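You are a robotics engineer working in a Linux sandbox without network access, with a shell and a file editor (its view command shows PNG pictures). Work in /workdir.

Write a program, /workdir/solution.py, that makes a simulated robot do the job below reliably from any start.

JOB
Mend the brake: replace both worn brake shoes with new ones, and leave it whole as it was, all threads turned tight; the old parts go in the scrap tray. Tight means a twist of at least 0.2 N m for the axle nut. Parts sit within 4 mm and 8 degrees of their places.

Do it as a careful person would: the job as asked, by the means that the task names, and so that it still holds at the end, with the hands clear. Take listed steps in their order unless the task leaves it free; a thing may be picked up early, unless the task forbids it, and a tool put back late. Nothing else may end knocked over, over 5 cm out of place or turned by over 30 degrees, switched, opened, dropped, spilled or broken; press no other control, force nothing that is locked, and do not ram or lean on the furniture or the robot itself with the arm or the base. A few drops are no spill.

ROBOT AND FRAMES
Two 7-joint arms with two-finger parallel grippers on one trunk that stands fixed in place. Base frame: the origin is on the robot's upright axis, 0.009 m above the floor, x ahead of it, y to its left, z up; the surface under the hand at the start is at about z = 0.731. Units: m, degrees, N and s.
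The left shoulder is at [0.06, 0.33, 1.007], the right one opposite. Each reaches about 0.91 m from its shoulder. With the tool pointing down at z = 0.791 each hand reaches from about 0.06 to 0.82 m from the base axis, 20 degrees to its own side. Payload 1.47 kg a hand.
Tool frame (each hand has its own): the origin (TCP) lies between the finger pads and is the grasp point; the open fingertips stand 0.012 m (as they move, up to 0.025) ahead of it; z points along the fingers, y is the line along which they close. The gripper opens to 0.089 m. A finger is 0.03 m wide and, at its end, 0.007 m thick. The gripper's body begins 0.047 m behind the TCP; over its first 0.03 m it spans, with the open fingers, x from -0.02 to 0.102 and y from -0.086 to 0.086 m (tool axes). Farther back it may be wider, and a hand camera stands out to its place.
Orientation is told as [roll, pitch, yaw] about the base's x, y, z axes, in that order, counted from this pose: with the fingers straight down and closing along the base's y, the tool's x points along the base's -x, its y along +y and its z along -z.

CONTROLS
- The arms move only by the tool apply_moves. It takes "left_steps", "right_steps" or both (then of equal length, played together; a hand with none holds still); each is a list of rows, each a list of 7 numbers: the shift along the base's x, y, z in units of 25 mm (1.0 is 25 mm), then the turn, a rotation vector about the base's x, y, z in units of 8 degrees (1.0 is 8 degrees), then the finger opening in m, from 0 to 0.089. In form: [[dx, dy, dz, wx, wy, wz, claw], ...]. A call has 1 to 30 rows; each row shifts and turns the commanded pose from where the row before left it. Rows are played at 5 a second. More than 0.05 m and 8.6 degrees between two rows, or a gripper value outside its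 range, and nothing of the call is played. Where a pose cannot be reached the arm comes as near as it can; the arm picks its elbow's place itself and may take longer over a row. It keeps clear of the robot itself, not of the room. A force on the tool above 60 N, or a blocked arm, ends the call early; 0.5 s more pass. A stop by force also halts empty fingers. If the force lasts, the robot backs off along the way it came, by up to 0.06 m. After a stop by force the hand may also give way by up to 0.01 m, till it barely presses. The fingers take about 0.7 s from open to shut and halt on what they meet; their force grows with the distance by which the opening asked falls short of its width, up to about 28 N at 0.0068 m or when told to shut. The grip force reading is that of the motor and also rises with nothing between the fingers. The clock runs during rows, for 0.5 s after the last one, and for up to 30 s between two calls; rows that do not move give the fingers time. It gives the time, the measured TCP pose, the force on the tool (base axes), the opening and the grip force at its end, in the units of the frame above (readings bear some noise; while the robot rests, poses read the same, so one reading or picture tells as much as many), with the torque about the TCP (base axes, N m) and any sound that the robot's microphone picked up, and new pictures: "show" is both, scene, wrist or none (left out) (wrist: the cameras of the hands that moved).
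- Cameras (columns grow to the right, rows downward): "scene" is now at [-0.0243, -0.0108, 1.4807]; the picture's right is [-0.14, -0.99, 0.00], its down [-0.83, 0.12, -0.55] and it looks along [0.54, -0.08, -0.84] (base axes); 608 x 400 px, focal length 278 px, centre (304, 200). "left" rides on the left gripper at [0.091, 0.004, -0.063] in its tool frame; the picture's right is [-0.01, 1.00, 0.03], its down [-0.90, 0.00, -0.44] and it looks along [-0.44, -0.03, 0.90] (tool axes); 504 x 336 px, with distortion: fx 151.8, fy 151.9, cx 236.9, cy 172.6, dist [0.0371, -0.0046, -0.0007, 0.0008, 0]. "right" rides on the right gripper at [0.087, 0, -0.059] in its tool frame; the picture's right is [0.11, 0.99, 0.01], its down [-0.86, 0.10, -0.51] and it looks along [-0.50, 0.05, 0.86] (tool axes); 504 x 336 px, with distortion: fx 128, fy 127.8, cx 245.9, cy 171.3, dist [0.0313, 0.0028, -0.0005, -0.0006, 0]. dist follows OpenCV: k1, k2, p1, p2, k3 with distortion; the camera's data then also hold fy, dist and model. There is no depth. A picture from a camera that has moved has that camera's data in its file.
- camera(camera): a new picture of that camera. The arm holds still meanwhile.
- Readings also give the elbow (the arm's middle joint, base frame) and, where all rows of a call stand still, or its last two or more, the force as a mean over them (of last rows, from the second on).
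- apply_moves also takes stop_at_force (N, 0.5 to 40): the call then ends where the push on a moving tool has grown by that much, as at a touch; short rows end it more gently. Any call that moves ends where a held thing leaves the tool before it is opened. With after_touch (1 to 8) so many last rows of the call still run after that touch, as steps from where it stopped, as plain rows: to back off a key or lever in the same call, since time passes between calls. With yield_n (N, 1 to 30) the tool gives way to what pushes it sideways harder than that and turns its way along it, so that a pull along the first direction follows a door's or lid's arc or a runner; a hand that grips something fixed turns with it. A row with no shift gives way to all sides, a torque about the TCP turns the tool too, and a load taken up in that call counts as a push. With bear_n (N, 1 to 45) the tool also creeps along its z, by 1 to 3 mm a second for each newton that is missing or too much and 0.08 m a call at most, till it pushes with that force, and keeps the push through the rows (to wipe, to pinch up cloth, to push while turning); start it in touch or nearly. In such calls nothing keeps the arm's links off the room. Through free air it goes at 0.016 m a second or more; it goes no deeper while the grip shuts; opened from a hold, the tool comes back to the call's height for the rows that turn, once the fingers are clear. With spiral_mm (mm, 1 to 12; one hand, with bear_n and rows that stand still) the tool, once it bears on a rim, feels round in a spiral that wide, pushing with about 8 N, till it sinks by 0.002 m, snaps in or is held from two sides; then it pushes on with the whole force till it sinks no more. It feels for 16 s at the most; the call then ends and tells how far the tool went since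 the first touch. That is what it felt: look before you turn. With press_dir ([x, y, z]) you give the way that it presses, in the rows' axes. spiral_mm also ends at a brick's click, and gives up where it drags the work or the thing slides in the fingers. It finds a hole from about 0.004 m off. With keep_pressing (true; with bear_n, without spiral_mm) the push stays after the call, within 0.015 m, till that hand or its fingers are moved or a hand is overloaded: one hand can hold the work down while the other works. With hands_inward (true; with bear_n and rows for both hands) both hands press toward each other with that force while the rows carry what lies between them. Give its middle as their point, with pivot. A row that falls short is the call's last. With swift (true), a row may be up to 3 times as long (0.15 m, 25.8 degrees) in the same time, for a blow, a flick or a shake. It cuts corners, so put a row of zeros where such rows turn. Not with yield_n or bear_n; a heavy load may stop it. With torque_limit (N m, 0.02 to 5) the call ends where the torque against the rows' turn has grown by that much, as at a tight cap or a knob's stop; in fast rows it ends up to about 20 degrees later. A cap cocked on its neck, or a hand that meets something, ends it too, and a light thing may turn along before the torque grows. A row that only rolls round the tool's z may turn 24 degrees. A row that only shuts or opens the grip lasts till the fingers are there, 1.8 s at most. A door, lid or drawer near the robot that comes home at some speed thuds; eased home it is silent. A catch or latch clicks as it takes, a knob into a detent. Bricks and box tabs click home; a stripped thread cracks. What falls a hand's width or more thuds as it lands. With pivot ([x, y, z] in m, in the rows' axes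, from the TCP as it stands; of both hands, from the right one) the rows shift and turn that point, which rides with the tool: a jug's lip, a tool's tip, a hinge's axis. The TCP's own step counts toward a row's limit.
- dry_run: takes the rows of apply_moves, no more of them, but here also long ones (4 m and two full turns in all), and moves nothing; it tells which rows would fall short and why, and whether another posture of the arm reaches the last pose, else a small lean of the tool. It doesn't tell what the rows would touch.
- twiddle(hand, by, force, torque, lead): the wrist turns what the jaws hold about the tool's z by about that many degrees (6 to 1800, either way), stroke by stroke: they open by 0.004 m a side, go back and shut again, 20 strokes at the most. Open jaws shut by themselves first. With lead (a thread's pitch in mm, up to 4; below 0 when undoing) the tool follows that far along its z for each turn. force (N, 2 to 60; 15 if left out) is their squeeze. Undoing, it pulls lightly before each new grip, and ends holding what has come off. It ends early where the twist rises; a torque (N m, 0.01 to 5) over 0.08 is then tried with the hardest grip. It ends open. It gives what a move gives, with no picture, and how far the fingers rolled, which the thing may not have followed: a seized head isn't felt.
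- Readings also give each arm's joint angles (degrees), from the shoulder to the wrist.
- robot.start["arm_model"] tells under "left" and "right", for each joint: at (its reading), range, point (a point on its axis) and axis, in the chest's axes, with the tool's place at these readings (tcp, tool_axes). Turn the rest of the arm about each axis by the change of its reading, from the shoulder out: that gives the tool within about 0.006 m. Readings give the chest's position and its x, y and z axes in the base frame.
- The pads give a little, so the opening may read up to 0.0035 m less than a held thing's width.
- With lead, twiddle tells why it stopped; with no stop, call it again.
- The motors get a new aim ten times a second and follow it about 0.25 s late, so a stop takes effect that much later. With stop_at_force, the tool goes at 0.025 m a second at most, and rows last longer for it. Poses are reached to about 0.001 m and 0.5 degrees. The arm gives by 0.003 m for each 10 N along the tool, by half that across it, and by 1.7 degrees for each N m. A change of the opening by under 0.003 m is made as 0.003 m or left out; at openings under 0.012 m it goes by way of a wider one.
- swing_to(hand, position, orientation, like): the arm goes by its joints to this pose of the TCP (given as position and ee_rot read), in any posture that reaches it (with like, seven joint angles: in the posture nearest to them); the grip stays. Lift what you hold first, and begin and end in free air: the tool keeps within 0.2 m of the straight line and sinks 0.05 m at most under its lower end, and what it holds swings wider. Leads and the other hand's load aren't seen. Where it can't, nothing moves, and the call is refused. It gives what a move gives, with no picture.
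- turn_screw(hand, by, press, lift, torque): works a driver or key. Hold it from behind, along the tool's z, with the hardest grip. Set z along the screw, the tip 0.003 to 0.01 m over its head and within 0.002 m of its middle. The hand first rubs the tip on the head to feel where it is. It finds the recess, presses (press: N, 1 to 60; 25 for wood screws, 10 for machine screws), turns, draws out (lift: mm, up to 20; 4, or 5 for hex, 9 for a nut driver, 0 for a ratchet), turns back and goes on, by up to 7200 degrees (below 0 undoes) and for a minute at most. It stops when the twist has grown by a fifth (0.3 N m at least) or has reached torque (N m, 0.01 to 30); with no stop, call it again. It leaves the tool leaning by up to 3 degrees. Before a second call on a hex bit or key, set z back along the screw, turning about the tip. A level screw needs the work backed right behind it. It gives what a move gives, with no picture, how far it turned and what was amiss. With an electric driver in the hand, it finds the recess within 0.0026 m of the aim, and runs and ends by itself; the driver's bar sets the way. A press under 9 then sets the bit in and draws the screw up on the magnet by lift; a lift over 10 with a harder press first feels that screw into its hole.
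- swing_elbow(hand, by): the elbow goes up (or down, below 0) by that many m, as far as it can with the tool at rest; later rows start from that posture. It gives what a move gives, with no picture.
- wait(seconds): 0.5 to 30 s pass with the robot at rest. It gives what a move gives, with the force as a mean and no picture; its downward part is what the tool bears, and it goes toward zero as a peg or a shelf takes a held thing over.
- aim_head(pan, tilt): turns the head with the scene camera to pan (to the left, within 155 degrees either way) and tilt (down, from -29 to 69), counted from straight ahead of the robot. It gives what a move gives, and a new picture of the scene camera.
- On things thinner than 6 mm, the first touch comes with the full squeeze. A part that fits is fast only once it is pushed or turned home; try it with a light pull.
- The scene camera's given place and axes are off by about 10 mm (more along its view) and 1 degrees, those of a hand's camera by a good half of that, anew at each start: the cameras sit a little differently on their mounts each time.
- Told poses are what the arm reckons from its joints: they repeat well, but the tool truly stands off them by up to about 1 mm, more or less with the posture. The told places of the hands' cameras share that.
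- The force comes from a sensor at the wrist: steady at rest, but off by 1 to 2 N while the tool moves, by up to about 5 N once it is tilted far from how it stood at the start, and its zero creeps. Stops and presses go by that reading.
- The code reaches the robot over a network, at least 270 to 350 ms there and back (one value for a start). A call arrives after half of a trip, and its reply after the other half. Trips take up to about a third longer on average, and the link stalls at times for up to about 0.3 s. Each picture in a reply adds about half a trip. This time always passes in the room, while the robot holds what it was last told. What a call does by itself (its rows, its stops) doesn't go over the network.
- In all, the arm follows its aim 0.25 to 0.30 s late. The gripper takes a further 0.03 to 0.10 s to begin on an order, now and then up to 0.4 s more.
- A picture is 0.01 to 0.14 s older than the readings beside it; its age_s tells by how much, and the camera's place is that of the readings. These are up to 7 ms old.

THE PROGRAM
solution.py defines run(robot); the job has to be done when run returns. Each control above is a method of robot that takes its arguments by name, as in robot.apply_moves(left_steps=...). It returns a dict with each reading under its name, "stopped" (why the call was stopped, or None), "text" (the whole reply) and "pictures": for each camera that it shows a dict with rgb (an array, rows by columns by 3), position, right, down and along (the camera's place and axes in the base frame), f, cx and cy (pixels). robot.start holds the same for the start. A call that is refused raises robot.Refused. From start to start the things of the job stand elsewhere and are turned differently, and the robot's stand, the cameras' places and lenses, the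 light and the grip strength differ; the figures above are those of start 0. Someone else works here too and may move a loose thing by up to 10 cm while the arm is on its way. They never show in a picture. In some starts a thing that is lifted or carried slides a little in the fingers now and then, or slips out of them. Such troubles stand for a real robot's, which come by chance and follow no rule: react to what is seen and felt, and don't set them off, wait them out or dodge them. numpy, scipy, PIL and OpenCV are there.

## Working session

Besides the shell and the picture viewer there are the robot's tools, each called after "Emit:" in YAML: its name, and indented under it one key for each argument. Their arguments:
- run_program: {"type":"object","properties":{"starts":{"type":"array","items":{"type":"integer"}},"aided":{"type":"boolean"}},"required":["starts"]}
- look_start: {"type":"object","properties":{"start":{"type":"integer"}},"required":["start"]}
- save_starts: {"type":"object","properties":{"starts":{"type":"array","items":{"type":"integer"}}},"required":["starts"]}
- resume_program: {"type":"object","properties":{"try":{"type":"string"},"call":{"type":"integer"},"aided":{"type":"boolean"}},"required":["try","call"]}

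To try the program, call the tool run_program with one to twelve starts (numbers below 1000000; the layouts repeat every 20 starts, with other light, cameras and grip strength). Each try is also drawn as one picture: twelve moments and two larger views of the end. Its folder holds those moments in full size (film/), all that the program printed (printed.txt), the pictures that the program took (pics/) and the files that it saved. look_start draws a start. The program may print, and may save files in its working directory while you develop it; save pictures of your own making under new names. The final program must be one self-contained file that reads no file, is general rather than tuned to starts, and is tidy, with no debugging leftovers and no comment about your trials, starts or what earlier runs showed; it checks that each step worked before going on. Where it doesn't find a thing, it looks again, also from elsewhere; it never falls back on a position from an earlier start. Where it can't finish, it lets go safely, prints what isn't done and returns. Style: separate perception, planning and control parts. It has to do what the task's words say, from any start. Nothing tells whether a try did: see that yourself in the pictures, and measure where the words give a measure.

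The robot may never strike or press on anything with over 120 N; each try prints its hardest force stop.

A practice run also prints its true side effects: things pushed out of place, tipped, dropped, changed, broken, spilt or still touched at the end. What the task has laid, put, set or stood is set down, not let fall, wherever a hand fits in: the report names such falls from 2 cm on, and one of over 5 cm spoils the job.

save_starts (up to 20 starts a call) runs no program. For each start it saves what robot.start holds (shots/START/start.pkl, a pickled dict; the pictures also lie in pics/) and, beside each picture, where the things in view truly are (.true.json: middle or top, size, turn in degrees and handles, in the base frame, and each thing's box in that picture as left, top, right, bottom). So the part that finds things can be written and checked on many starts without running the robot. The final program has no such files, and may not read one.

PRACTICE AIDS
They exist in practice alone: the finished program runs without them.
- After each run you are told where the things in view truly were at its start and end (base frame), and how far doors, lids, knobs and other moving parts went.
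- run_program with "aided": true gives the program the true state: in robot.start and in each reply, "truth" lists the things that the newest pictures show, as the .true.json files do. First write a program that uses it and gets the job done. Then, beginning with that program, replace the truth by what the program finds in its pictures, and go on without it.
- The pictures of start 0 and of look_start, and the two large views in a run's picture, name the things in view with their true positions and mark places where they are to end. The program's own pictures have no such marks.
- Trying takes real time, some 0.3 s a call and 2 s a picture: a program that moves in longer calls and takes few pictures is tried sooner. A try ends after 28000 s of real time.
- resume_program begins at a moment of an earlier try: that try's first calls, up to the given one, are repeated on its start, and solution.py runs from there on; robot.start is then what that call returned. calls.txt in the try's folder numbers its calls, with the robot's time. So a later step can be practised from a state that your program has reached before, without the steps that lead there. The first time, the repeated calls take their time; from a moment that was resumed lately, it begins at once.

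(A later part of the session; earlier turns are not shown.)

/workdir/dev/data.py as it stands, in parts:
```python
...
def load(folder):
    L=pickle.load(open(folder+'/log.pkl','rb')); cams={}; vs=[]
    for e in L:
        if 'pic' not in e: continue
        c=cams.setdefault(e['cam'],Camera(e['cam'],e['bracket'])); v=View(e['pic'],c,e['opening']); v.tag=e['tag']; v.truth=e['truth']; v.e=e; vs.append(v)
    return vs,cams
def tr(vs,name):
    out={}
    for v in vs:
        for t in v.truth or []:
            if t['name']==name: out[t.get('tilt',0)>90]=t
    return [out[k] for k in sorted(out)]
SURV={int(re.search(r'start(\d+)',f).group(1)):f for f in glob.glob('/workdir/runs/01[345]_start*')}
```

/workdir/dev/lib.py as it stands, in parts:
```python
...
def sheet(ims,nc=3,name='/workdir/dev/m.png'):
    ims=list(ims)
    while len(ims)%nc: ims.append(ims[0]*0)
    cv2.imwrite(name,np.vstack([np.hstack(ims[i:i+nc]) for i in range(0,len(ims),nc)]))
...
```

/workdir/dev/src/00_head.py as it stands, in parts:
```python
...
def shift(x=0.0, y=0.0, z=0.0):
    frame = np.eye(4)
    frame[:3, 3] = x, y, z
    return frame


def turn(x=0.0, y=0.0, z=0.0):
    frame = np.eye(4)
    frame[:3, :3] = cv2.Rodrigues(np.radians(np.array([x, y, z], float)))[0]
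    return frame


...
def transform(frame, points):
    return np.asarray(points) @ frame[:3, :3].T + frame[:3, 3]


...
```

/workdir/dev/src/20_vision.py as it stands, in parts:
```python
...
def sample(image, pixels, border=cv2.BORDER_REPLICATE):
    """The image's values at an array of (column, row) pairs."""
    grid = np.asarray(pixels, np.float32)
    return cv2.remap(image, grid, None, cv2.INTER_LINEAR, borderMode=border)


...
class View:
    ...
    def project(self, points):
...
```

```bash
cd /workdir && cat dev/src/40_planning.py dev/src/50_control.py dev/dbg0.py dev/lib.py dev/data.py dev/sub.py
```

```text
# ======================================================================================
# Planning: what each arm reaches, how to take a part, and where to put it
# ======================================================================================

class Kinematics:
    """Reach and postures of one arm, from the model that the robot tells."""

    def __init__(self, start, side):
        model = start["arm_model"][side]
        chest = shift(*start["chest position"])
        chest[:3, :3] = np.transpose(start["chest axes"])
        self.points = transform(chest, model["point"])
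        self.axes = np.array(model["axis"]) @ chest[:3, :3].T
        self.readings = np.array(model["at"])
        self.tool = chest @ shift(*model["tcp"])
        self.tool[:3, :3] = chest[:3, :3] @ np.transpose(model["tool_axes"])
        self.shoulder, elbow, wrist = self.points[[1, 3, 5]]
        self.length = norm(elbow - self.shoulder) + norm(wrist - elbow)
        self.wrist = transform(inv(self.tool), wrist)

    def outward(self, pose):
        """The bearing of a pose from the shoulder."""
        return bearing(pose[:3, 3] - self.shoulder)

    def roll(self, pose):
        """How far the last joint stands from its middle in the upright posture."""
        return (bearing(pose[:3, 0]) - self.outward(pose) + 180) % 360 - 180

    def spare_reach(self, pose):
        x, y, z = transform(inv(pose), self.shoulder)
        return self.length - np.hypot(np.hypot(x, y) - norm(self.wrist[:2]), z - self.wrist[2])

    def strain(self, pose):
        """0 for an easy pose, more near the limits of the arm, infinite beyond them."""
        spare, roll, radius = self.spare_reach(pose), abs(self.roll(pose)), norm(pose[:2, 3] - self.shoulder[:2])
        if spare < 0.004 or roll > 168 or radius < 0.17:
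            return np.inf
        return max(0, 1 - spare / 0.04) ** 2 + max(0, roll - 150) / 36 + max(0, 0.3 - radius) * 8

    def posture(self, pose):
        """Joint angles for a pose, with the elbow up in the plane of the arm."""
        sense = np.sign(self.axes[0, 2])
        joints = np.array([sense * self.outward(pose), 20, 0, 100, 0, 60, -sense * self.roll(pose)], float)
        for _ in range(60):
            moved, columns = np.eye(4), []
            for axis, point, angle in zip(self.axes, self.points, joints - self.readings):
                columns.append((moved[:3, :3] @ axis, transform(moved, point)))
                moved = moved @ shift(*point) @ turn(*axis * angle) @ shift(*-point)
            tool = moved @ self.tool
            slopes = np.array([np.r_[np.cross(axis, tool[:3, 3] - point), axis / 4, (i == 2) / 20]
                               for i, (axis, point) in enumerate(columns)])
            miss = np.r_[pose[:3, 3] - tool[:3, 3], np.radians(rotation_between(tool, pose)) / 4,
                         -np.radians(joints[2]) / 20]
            step = np.degrees(np.linalg.solve(slopes @ slopes.T + 1e-4 * np.eye(7), slopes @ miss))
            joints += step * min(1, 15 / abs(step).max())
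            if abs(step).max() < 0.01:
                break
        return joints

    def rest(self):
        """A pose out of the way of the other arm and of the head's view."""
        x, y, z = self.shoulder
        return shift(x + 0.24, y + np.sign(y) * 0.16, z + 0.09) @ turn(z=-np.sign(y) * 30) @ DOWN

    def route(self, start, end):
        """Poses that lead from one pose to another in arcs about the shoulder, the end included."""
        radii = [norm(pose[:2, 3] - self.shoulder[:2]) for pose in (start, end)]
        ends = np.array([(self.outward(pose), radius, pose[2, 3], self.roll(pose))
                         for pose, radius in zip((start, end), radii)])
        stages = np.linspace(*ends, int(abs(radii[1] - radii[0]) / 0.15) + 2)[1:-1]
        return [shift(*self.shoulder[:2]) @ turn(z=outward) @ shift(radius, 0, z) @ turn(z=roll) @ leaning(end)
                for outward, radius, z, roll in stages] + [end]


def leaning(pose):
    """The turn of a tool pose without its heading."""
    return turn(z=-bearing(pose[:3, 0])) @ shift(*-pose[:3, 3]) @ pose


def at_height(pose, z):
    return shift(z=z - pose[2, 3]) @ pose


# ======================================================================================
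# Control: one arm with its gripper and camera
# ======================================================================================

WIDE = 0.089


class Arm:
    ROW_SHIFT, ROW_TURN, ROWS = 0.025, 8.0, 30

    def __init__(self, robot, side):
        self.robot, self.side = robot, side
        self.kinematics = Kinematics(robot.start, side)
        self.load = None  # the part in the fingers
        self._read(robot.start)
        self.aim, self.claw = self.pose, min(self.opening, WIDE)
        self.camera = Camera(side, inv(self.pose) @ told_frame(robot.start["pictures"][side]))

    def _read(self, reply):
        angles = Rotation.from_euler("xyz", reply[f"{self.side}_ee_rot"], degrees=True)
        self.pose = shift(*reply[f"{self.side}_position"]) @ turn(*angles.as_rotvec(degrees=True)) @ turn(y=180)
        self.opening = reply[f"{self.side}_gripper_width"]
        self.force = np.array(reply[f"{self.side}_force"])
        self.stop = reply.get("stopped") or ""
        if self.stop:
            self.aim = self.pose
        if self.load:
            self.load.pose = self.pose @ self.load.in_hand
            if "left the tool" in self.stop or self.opening < 0.6 * self.load.width:
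                raise Slipped(f"the {self.load.name} slipped out of the fingers")

    def _play(self, rows, **options):
        self._read(self.robot.apply_moves(**{f"{self.side}_steps": rows}, **options))

    def look(self):
        return View(self.robot.camera(camera=self.side)["pictures"][self.side], self.camera, self.opening)

    def grip(self, opening):
        self.claw = float(min(opening, WIDE))
        self._play([[0.0] * 6 + [self.claw]] * 2)

    def move(self, target, step=0.03, touch=None):
        """Go in a straight line, with touch only till that force is felt. Tells whether it got there."""
        way, twist = target[:3, 3] - self.aim[:3, 3], rotation_between(self.aim, target)
        count = int(max(norm(way) / step, norm(twist) / self.ROW_TURN)) + 1
        row = [*(way / count / self.ROW_SHIFT).tolist(), *(twist / count / self.ROW_TURN).tolist(), self.claw]
        self.aim = target
        for done in range(0, count, self.ROWS):
            self._play([row] * min(self.ROWS, count - done), **({"stop_at_force": touch} if touch else {}))
            if self.stop:
                return False
        return True

    def swing(self, target):
        angles = Rotation.from_matrix((target @ turn(y=180))[:3, :3]).as_euler("xyz", degrees=True)
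        reply = self.robot.swing_to(hand=self.side, position=target[:3, 3].tolist(), orientation=angles.tolist(),
                                    like=self.kinematics.posture(target).tolist())
        self.aim = target
        self._read(reply)
        if self.stop:
            raise Trouble(f"the {self.side} arm was stopped on its way: {self.stop}")

    def rise(self, z):
        if self.aim[2, 3] < z - MM:
            self.move(at_height(self.aim, z))

    def travel(self, target, clear):
        """Go to a pose, or to the place over it at the clear height, without sinking below that."""
        self.rise(clear)
        for pose in self.kinematics.route(self.aim, at_height(target, max(clear, target[2, 3]))):
            self.swing(pose)

    def twiddle(self, **options):
        """Turn what is between the fingers stroke by stroke. Tells why that stopped, if it did."""
        self._read(self.robot.twiddle(hand=self.side, **options))
        self.aim, self.claw = self.pose, self.opening
        return self.stop



import pickle
LOG=[]
def shot(robot,arm,tag):
    r=robot.camera(camera=arm.side if arm else 'scene'); p=list(r['pictures'].values())[0]
    LOG.append(dict(tag=tag,cam=arm.side if arm else 'scene',pic=p,opening=arm.opening if arm else None,bracket=arm.camera.bracket if arm else None,truth=r.get('truth')))
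def run(robot):
    arms=[Arm(robot,s) for s in ('left','right')]
    d=[t for t in robot.start['truth'] if 'drum' in t['name']][0]; s=d['size'][0]/.144
    z=d['foot_top_z'][0]-0.0353*s; B=shift(*d['centre'][:2],z)@turn(z=d['yaw']); clear=z+0.17
    try:
        for a in arms: a.swing(a.kinematics.rest())
        shot(robot,None,'head')
        for a,spots in zip(arms,(((-0.22,-0.08),(-0.03,-0.16)),((0.3,-0.02),(0.13,-0.13)))):
            k=a.kinematics
            for x,y in spots:
                c=B@shift(x,y,0.3); h=k.outward(c)
                T=shift(*c[:3,3])@turn(z=h)@turn(y=-27)@DOWN@shift(*-a.camera.bracket[:3,3])
                a.travel(T,clear); shot(robot,a,'map')
            for roll,w in zip((-135,-45,45,135),(0.07,0.05,0.035,0.018)):
                a.grip(w); a.travel(shift(*B[:3,3])@turn(z=k.outward(B)+roll)@DOWN,clear-0.01); shot(robot,a,'cal')
            c=B@shift(-0.06 if a.side=='left' else 0.04,-0.17,0.045)
            T=shift(*c[:3,3])@turn(z=d['yaw']+(0 if a.side=='left' else 180))@DOWN
            a.travel(T,clear); a.move(T); out=[]
            for i,(st,f) in enumerate(((0.002,3),(0.001,3),(0.001,3),(0.001,6))):
                a.move(shift(z=-0.028)@a.aim,st,f); out.append((round((a.pose[2,3]-finger_reach(a.opening))*1000,1),float(a.force[2]))); a.move(shift(z=0.004)@a.aim)
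            print(a.side,'z %.4f'%z,out); LOG[-1]['touch']=out
            a.grip(WIDE); a.travel(k.rest(),clear)
    finally:
        pickle.dump(LOG,open('log.pkl','wb'))
import glob,pickle,sys,time
for _f in sorted(glob.glob('/workdir/dev/src/*.py')): exec(compile(open(_f).read(),_f,'exec'),globals())
np.set_printoptions(precision=2,suppress=True,linewidth=170)
def overlay(view,outs,z=4,crop=True,size=None,label='',gam=1.0,pad=12):
    pts=np.vstack([o.pixels() for o in outs]) if outs else np.zeros((0,2))
    H,W=view.image.shape[:2]
    if crop and len(pts):
        c=(pts.min(0)+pts.max(0))/2; h=(pts.max(0)-pts.min(0)).max()/2+pad
        size=size or 500; z=size/(2*h); o0=c-h; wh=(size,size)
    else:
        o0=np.zeros(2); wh=(int(W*z),int(H*z))
        if size: z=size/W; wh=(size,size)
    M=np.array([[z,0,-o0[0]*z],[0,z,-o0[1]*z]])
    im=cv2.warpAffine(((view.image/255)**gam*255)[:,:,::-1].astype('u1'),M,wh,flags=cv2.INTER_CUBIC)
    for o in outs:
        o.match(1.2)
        for p,b in zip((o.pixels()-o0)*z,o.belief):
            cv2.circle(im,(int(p[0]*16),int(p[1]*16)),14,(0,255,0) if b>0.3 else (255,0,255),-1,cv2.LINE_AA,4)
    cv2.putText(im,label,(3,14),0,0.45,(0,0,0),3); cv2.putText(im,label,(3,14),0,0.45,(0,255,255),1)
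    return im
def sheet(ims,nc=3,name='/workdir/dev/m.png'):
    ims=list(ims)
    while len(ims)%nc: ims.append(ims[0]*0)
    cv2.imwrite(name,np.vstack([np.hstack(ims[i:i+nc]) for i in range(0,len(ims),nc)]))
def dims(outs,shape,tols=(3,2,1.2,1.2)):
    """per-loop corrections (dx, dy, offset, foot, top) that best explain the matches"""
    walls=shape.walls; outs=[o for o in outs if o.body.shape is shape and len(o.points)]
    info=[]
    for o in outs:
        best=np.full(len(o.points),1e9); B=np.zeros((len(o.points),3,5*len(walls)))
        for k,(pr,loop) in enumerate(walls):
            s=np.roll(loop,-1,0)-loop; L=norm(s,axis=1); t=s/L[:,None]
            d=o.points[:,None,:2]-loop; a=np.clip((d*t).sum(2),0,L); e=norm(d-a[...,None]*t,axis=2); j=e.argmin(1); e=e.min(1)
            z=o.points[:,2]; vert=o.tangents[:,2]>0.5
            e=e+np.where(vert,np.maximum(0,np.maximum(pr.foot-z,z-pr.top)),np.minimum(abs(z-pr.foot),abs(z-pr.top)))
            m=e<best-1e-6; best[m]=e[m]; B[m]=0
            B[m,0,5*k]=1; B[m,1,5*k+1]=1; B[m,0,5*k+2]=t[j[m],1]; B[m,1,5*k+2]=-t[j[m],0]
            f=(z[m]-pr.foot)/(pr.top-pr.foot); B[m,2,5*k+3]=1-f; B[m,2,5*k+4]=f
        info.append((o,o.points.copy(),B))
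    def arrange(v):
        for o,p,B in info: o.points=p+B@v
    v=adjust(lambda:outs,arrange,np.tile([1,1,2,2,2],len(walls)),tols).reshape(-1,5)
    for k,(pr,loop) in enumerate(walls):
        n=[sum((o.belief*(B[:,2,5*k+j]>0.99)).sum() for o,p,B in info) for j in (3,4)]; N=[sum((B[:,2,5*k+j]>0.99).sum() for o,p,B in info) for j in (3,4)]
        print(k,'c',(loop.max(0)+loop.min(0))/2,'half',np.ptp(loop,axis=0)/2,'| dxy',v[k,:2],'off %.2f'%v[k,2],'foot %.1f (%d/%d) top %.1f (%d/%d)'%(pr.foot+v[k,3],n[0],N[0],pr.top+v[k,4],n[1],N[1]))
from lib import *
import glob,re
def load(folder):
    L=pickle.load(open(folder+'/log.pkl','rb')); cams={}; vs=[]
    for e in L:
        if 'pic' not in e: continue
        c=cams.setdefault(e['cam'],Camera(e['cam'],e['bracket'])); v=View(e['pic'],c,e['opening']); v.tag=e['tag']; v.truth=e['truth']; v.e=e; vs.append(v)
    return vs,cams
def tr(vs,name):
    out={}
    for v in vs:
        for t in v.truth or []:
            if t['name']==name: out[t.get('tilt',0)>90]=t
    return [out[k] for k in sorted(out)]
SURV={int(re.search(r'start(\d+)',f).group(1)):f for f in glob.glob('/workdir/runs/01[345]_start*')}
def sub(f,*pairs):
    p='/workdir/dev/src/'+f if not f.startswith('/') else f; s=open(p).read()
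    for a,b in zip(pairs[::2],pairs[1::2]):
        assert s.count(a)==1,(s.count(a),a)
        s=s.replace(a,b)
    open(p,'w').write(s)
```

```bash
cd /workdir && cat dev/u2.py dev/u4.py dev/s9.py dev/u5.py; cat dev/x8.py | head -80; ls runs/014_start3 runs/014_start3/pics
```

```text
from data import *
ims=[]
BR=Shape([p for p in STAND.prisms[:4]]+[replace(p,foot=p.foot+z,top=p.top+z,hole=None) for sh,z in ((DRUM,DRUM_LEVEL),(WASHER,WASHER_LEVEL),(NUT,NUT_LEVEL+2)) for p in sh.prisms],2.5)
for s in range(20):
    vs,cams=load(SURV[s]); d=tr(vs,'ribbed alloy drum')[0]; t=time.time()
    b=Body(BR,shift(0.52,0,0.74)@turn(z=-90),0.965)
    P=search(b,[b.pose@turn(z=y) for y in range(-30,31,10)],vs[:1],0.35,0.003)
    res=[]
    for p in P:
        def arr(n): b.pose=p@nudge([n[0],n[1],0,0,0,n[2]]); b.scale=0.965*(1+n[3])
        mk=lambda:[Outline(vs[0],b)]
        adjust(mk,arr,[4,4,6,0.04],(2,1)); res.append((round(agreement(mk()),2),((b.pose[:2,3]-d['centre'][:2])*1000).round().tolist(),round(bearing(b.pose[:3,0])-d['yaw'])))
    print(s,round(time.time()-t,1),[(float(a),b,c) for a,b,c in res])
    for v in (vs[1],vs[4],vs[-1]): ims.append(cv2.resize(v.image[:,:,::-1].astype('u1'),(252,168),interpolation=cv2.INTER_AREA))
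sheet(ims,6)
from data import *
import data
def assembly(P,s,ny=0,nz=0):
    at=lambda z,y=0:P@shift(z=z*MM*s)@turn(z=y)
    return [P,at(DRUM_LEVEL),at(WASHER_LEVEL),at(NUT_LEVEL+2.2+nz,ny)]
def calib(s):
    vs,cams=load(SURV[s]); d=tr(vs,'ribbed alloy drum')[0]; n=tr(vs,'axle nut')[0]; out=[]
    for side in ('left','right'):
        V=[v for v in vs if v.camera.name==side]; 
        if 'touch' not in V[-1].e: continue
        z=np.mean([t[0] for t in V[-1].e['touch']])/1000+0.0003; cam=cams[side]
        P=shift(*d['centre'][:2],z)@turn(z=d['yaw']); s0=d['size'][0]/0.144
        B=[Body(sh,P,s0) for sh in (STAND,DRUM,WASHER,NUT)]
        fo=lambda:finger_outlines(V); F=[(f,f.pose) for v in V for f in v.fingers]
        align_with_fingers(cam,V); C=cam.correction.copy()
        def arr(q):
            cam.correction=C@nudge(q[:6]); sc=s0*(1+q[10]/100)
            for b,p in zip(B,assembly(P@nudge([*q[6:9],0,0,q[9]]),sc,n['yaw']-d['yaw'],q[11]+(n['centre'][2]-z)/MM/sc-5.5-NUT_LEVEL-2.2)): b.pose=p; b.scale=sc
            for f,p in F: f.pose=p@shift(0,q[13]*MM,q[12]*MM)
        bo=lambda:[Outline(v,b,B) for v in V for b in B]
        q=adjust(lambda:bo()+fo(),arr,[3,3,4,.7,.7,.7,1,1,.1,1,2,1,2,.5],(3,1.5,1))
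        out.append((bo(),fo(),q))
    return out
if __name__=='__main__':
    R=[o for s in range(int(sys.argv[1]),20,2) for o in calib(s)]
    Q=np.array([r[2] for r in R]); print(Q.mean(0),Q.std(0),sep='\n')
    dims([o for r in R for o in r[1]],FINGER,(1,1))
    for sh in ((DRUM,WASHER,NUT) if sys.argv[1]=="0" else (STAND,)): dims([o for r in R[::2] for o in r[0]],sh,(1,1))
from lib import *
st=pickle.load(open('/workdir/shots/9/start.pkl','rb'))
def toolframe(r,side):
    T=shift(*r[side+'_position']); T[:3,:3]=Rotation.from_euler('xyz',r[side+'_ee_rot'],degrees=True).as_matrix()@np.diag([-1.,1,-1]); return T
cam=Camera('right',inv(toolframe(st,'right'))@told_frame(st['pictures']['right']))
cam.correction=nudge([1.9,-2,5.8,*np.degrees([.0125,.0085,.0045])])
def V(run,name,opening=0.0888):
    r=pickle.load(open(f'/workdir/runs/{run:03d}_start9/{name}.pkl','rb')); v=View(r['pictures']['right'],cam,opening); v.name=name; v.truth=r.get('truth'); return v
stand=Body(STAND,shift(0.401,-0.0016,0.737)@turn(z=-91),0.952)
stand.pose=stand.pose@nudge([-.46,0,0,0,0,1.0]); cam.correction=cam.correction@nudge([0.1,-.55,.3,-.13,.06,-.12])
at=lambda z,yaw=0:stand.pose@shift(z=z*MM*.952)@turn(z=yaw)
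def fit(b,vs,others=(),spread=(3,3,1,1,1,3)):
    P=b.pose.copy()
    def arr(n): b.pose=P@nudge(n)
    mk=lambda:[Outline(v,b,others) for v in vs]
    n=adjust(mk,arr,spread); o=mk(); print(vs[0].name,n,round(agreement(o),2)); return o
from s9 import *
import s9, data
print('s9 corr',cam.correction[:3,3]*1000,rotation_between(np.eye(4),cam.correction))
vs=[V(5,f'fing{w}',min(w/1000,.0888)) for w in (89,50,30,18)]
dims(finger_outlines(vs),FINGER)
W,cams=data.load(data.SURV[9]); W=[v for v in W if v.camera.name=='right']; cams['right'].correction=cam.correction
print([v.opening for v in W])
dims(finger_outlines(W),FINGER)
# full calibration on the many-sided views of run 8 + survey
stand_views=[V(8,f'in{i}') for i in range(6)]
P0=stand.pose.copy(); C0=cam.correction.copy()
def arrange(n):
    stand.pose=P0@nudge([*n[:3],0,0,n[3]]); cam.correction=C0@nudge(n[4:10]); stand.scale=.952*(1+n[10]/100)
mk=lambda:[Outline(v,stand) for v in stand_views]
print(adjust(mk,arrange,[3,3,3,3,5,5,5,1,1,1,2]),agreement(mk()))
dims(finger_outlines(vs),FINGER)
o=finger_outlines(vs)+finger_outlines(W[2:])
sheet([overlay(o[i].view,o[i:i+2],size=400,gam=.7) for i in range(0,16,2)],4)
def u(deg): return np.array([np.cos(np.radians(deg)), np.sin(np.radians(deg)), 0])
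def run(robot):
    a = Arm(robot, 'right')
    N='new brake shoe'; S='horseshoe return spring'
    def tr(name,n): r=a.shot(name); print('   ',name,[(t['centre'],t['yaw'],t['tilt']) for t in truth(r,n)]); return truth(r,n)
    def by(d,n=1,**k): a.rows([[*(np.array(d)/n/0.025),0,0,0,a.claw]]*n,**k)
    ax=np.array([0.4010,-0.0016,0]); Z=np.array([0,0,1.]); o=u(89)
    a.go(ax+o*0.06+Z*0.80,step=0.001,stop_at_force=7); a.say('push'); tr('push',N)
    a.go(a.p+o*0.01); a.go(a.p+Z*0.12)
    R=ori(0,7,-1); tip=R@Z*0.0225
    swing(a,np.array([0.4990,-0.139,0.90])-tip,R); a.grip(0.07); by([0,0,0.7415-0.90],4); a.grip(0); a.say('grip'); tr('s0',S)
    by(Z*0.15,4); swing(a,ax+Z*0.92,ori(0,0,-1)); t=tr('s1',S)[0]; a.say()
    by([0.3958-t['centre'][0],-0.0016-t['centre'][1],0.794-t['centre'][2]],6); a.say('hover'); tr('s2',S); z0=a.p[2]
    for i,d in enumerate(([0,0],[1,0],[2,0],[-1,0],[-2,0],[0,1],[0,2],[0,-1],[0,-2],[0,0])):
        d=np.r_[d,0]/1000; by(d); by(-Z*0.013,13,stop_at_force=4); a.say(str(d)); tr('s3_%d'%i,S)
        if i<9: by(Z*(z0-a.p[2]),3); by(-d)
    a.grip(0.066); tr('s4',S); by(Z*0.12,4)
    D='ribbed alloy drum'
    swing(a,[0.396,0.2,0.92],ori()); by(Z*(0.806-0.92),3); a.grip(0); by(Z*0.13,5); swing(a,ax+[0.002,0,0.93],ori()); tr('d0',D)
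    for i in range(11):
        by(-Z*0.01,5,stop_at_force=15); a.say('drum')
        if i==2: tr('d1',D)
        if a.r['stopped']: break
    a.grip(0.06); tr('d2',D); by(Z*0.08,3)
    W='axle washer'
    swing(a,[0.39,-0.27,0.92],ori()); by(Z*(0.763-0.92),4); a.grip(0); a.say(); by(Z*0.15,5); swing(a,ax+[0.002,0,0.885],ori()); tr('w0',W)
    by(-Z*0.03,30,stop_at_force=5); a.say('washer'); tr('w1',W)
    if a.p[2]>0.86: by([-0.002,0,0.002]); by(-Z*0.03,30,stop_at_force=5); a.say('washer')
    a.grip(0.045); tr('w2',W); by(Z*0.06,3)
    W='axle nut'
    swing(a,[0.32,-0.231,0.92],ori(0,0,-59)); by(Z*(0.765-0.92),4); a.grip(0); a.say(); by(Z*0.15,5); swing(a,ax+[0.001,0,0.885],ori(0,0,-90)); tr('n0',W)
    by(-Z*0.02,20,stop_at_force=4); a.say('nut'); tr('n1',W)
    for i in range(3):
        a.take(robot.twiddle(hand='right', by=(360,1800,1800)[i], force=30, lead=1.67, torque=0.4)); a.say('tw'); tr('n%d'%(i+2),W)
        if a.r['stopped']: break
    a.claw=0.04; by(Z*0.1,5)
runs/014_start3:
calls.txt
film
film.png
log.pkl
pics
printed.txt
solution.py

runs/014_start3/pics:
000_left.json
000_left.png
000_right.json
000_right.png
000_scene.json
000_scene.png
004_scene.json
004_scene.png
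006_left.json
006_left.png
008_left.json
008_left.png
013_left.json
013_left.png
017_left.json
017_left.png
021_left.json
021_left.png
024_left.json
024_left.png
048_right.json
048_right.png
050_right.json
050_right.png
055_right.json
055_right.png
059_right.json
059_right.png
063_right.json
063_right.png
066_right.json
066_right.png
```

View /workdir/start0/pics/000_scene.png

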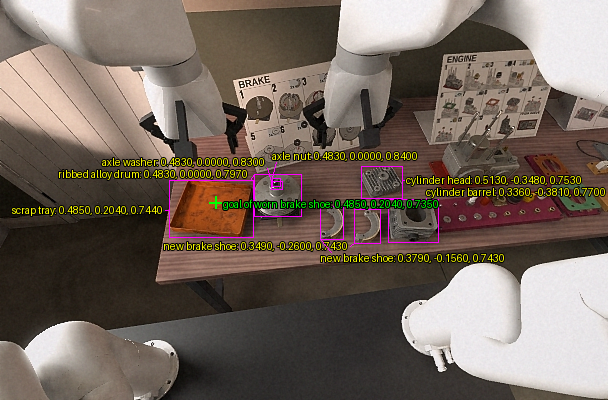

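```bash
cd /workdir/dev && cat > v1.py <<'E'
from data import *
ims=[]
for s in (0,3,8,18):
    vs,cams=load(SURV[s])
    for v in vs:
        if v.tag in('head','map'): ims.append(cv2.resize(v.image[:,:,::-1].astype('u1'),(378,252),interpolation=cv2.INTER_AREA))
sheet(ims,5)
E
python v1.py; cat t4.py
```

```text
import sys,json; sys.path.insert(0,'dev')
from vis0 import *
out=[]
for s in range(20):
    st=pickle.load(open(f'shots/{s}/start.pkl','rb')); pickle.dump({'pictures':{'a':st['pictures']['scene']}},open('/tmp/a.pkl','wb'))
    t=[t for t in json.load(open(f'shots/{s}/pics/000_scene.true.json'))['things'] if 'drum' in t['name']][0]
    z=t['foot_top_z'][0]-0.035; v=V('/tmp/a.pkl'); res=0.0025
    im=v.ortho(t['centre'],z,0.5,res,t['yaw'])[60:340,:,::-1].copy()
    cs,sn=np.cos(np.radians(t['yaw'])),np.sin(np.radians(t['yaw']))
    for sy in (-0.33,0.33):
        d=np.array([0.06,sy])-t['centre'][:2]; u,w=cs*d[0]+sn*d[1],-sn*d[0]+cs*d[1]
        for r in (0.27,0.70): cv2.circle(im,(int(200+u/res),int(140-w/res)),int(r/res),(0,255,0) if sy<0 else (255,0,0),1)
    for k in range(-4,5):
        for j in range(-3,4): cv2.circle(im,(200+40*k,140+40*j),1,(255,255,0),-1)
    cv2.putText(im,str(s),(3,20),0,0.7,(0,255,255),2); out.append(im)
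cv2.imwrite('dev/m.png',np.vstack([np.hstack(out[i:i+4]) for i in range(0,20,4)]))
```

View /workdir/dev/m.png

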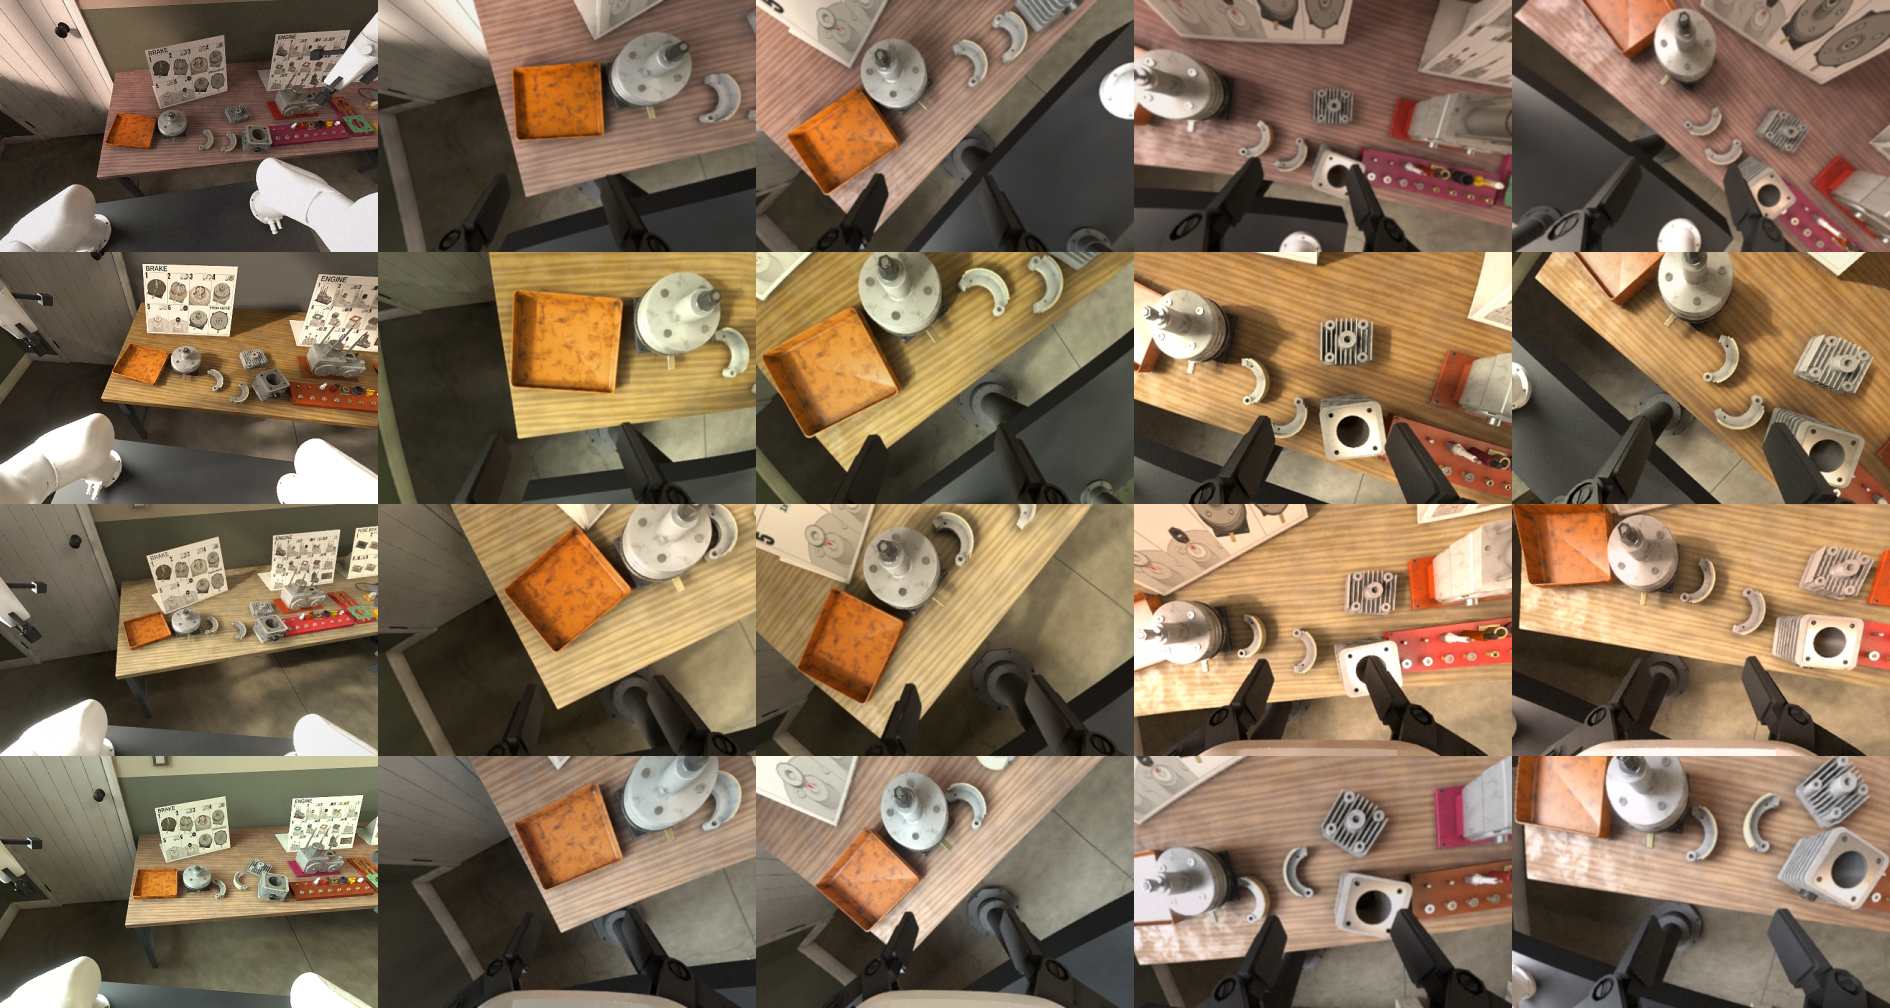

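```bash
cd /workdir/dev && cat > v2.py <<'E'
from data import *
out=[]
for s in range(20):
    vs,cams=load(SURV[s]); d=tr(vs,'ribbed alloy drum')[0]; z=d['foot_top_z'][0]-0.0353*d['size'][0]/.144
    B=shift(*d['centre'][:2],z)@turn(z=d['yaw']); res=.0022
    g=np.stack(np.meshgrid(np.arange(-200,230)*res,-np.arange(-130,130)*res),-1); g=np.insert(g,2,0,2)
    im=sample(vs[0].image,vs[0].project(transform(B,g)))[:,:,::-1].astype('u1').copy()
    for sy in (-0.33,0.33):
        u,w,_=transform(inv(B),[0.06,sy,0])
        for r in (0.27,0.70): cv2.circle(im,(int(200+u/res),int(130-w/res)),int(r/res),(0,255,0) if sy<0 else (255,0,0),1)
    for k in range(-4,5):
        for j in range(-3,4): cv2.circle(im,(int(200+.1/res*k),int(130+.1/res*j)),1,(255,255,0),-1)
    cv2.putText(im,str(s),(3,20),0,0.7,(0,255,255),2); out.append(im)
sheet(out,4)
E
python v2.py
```

```text
(no output)
```

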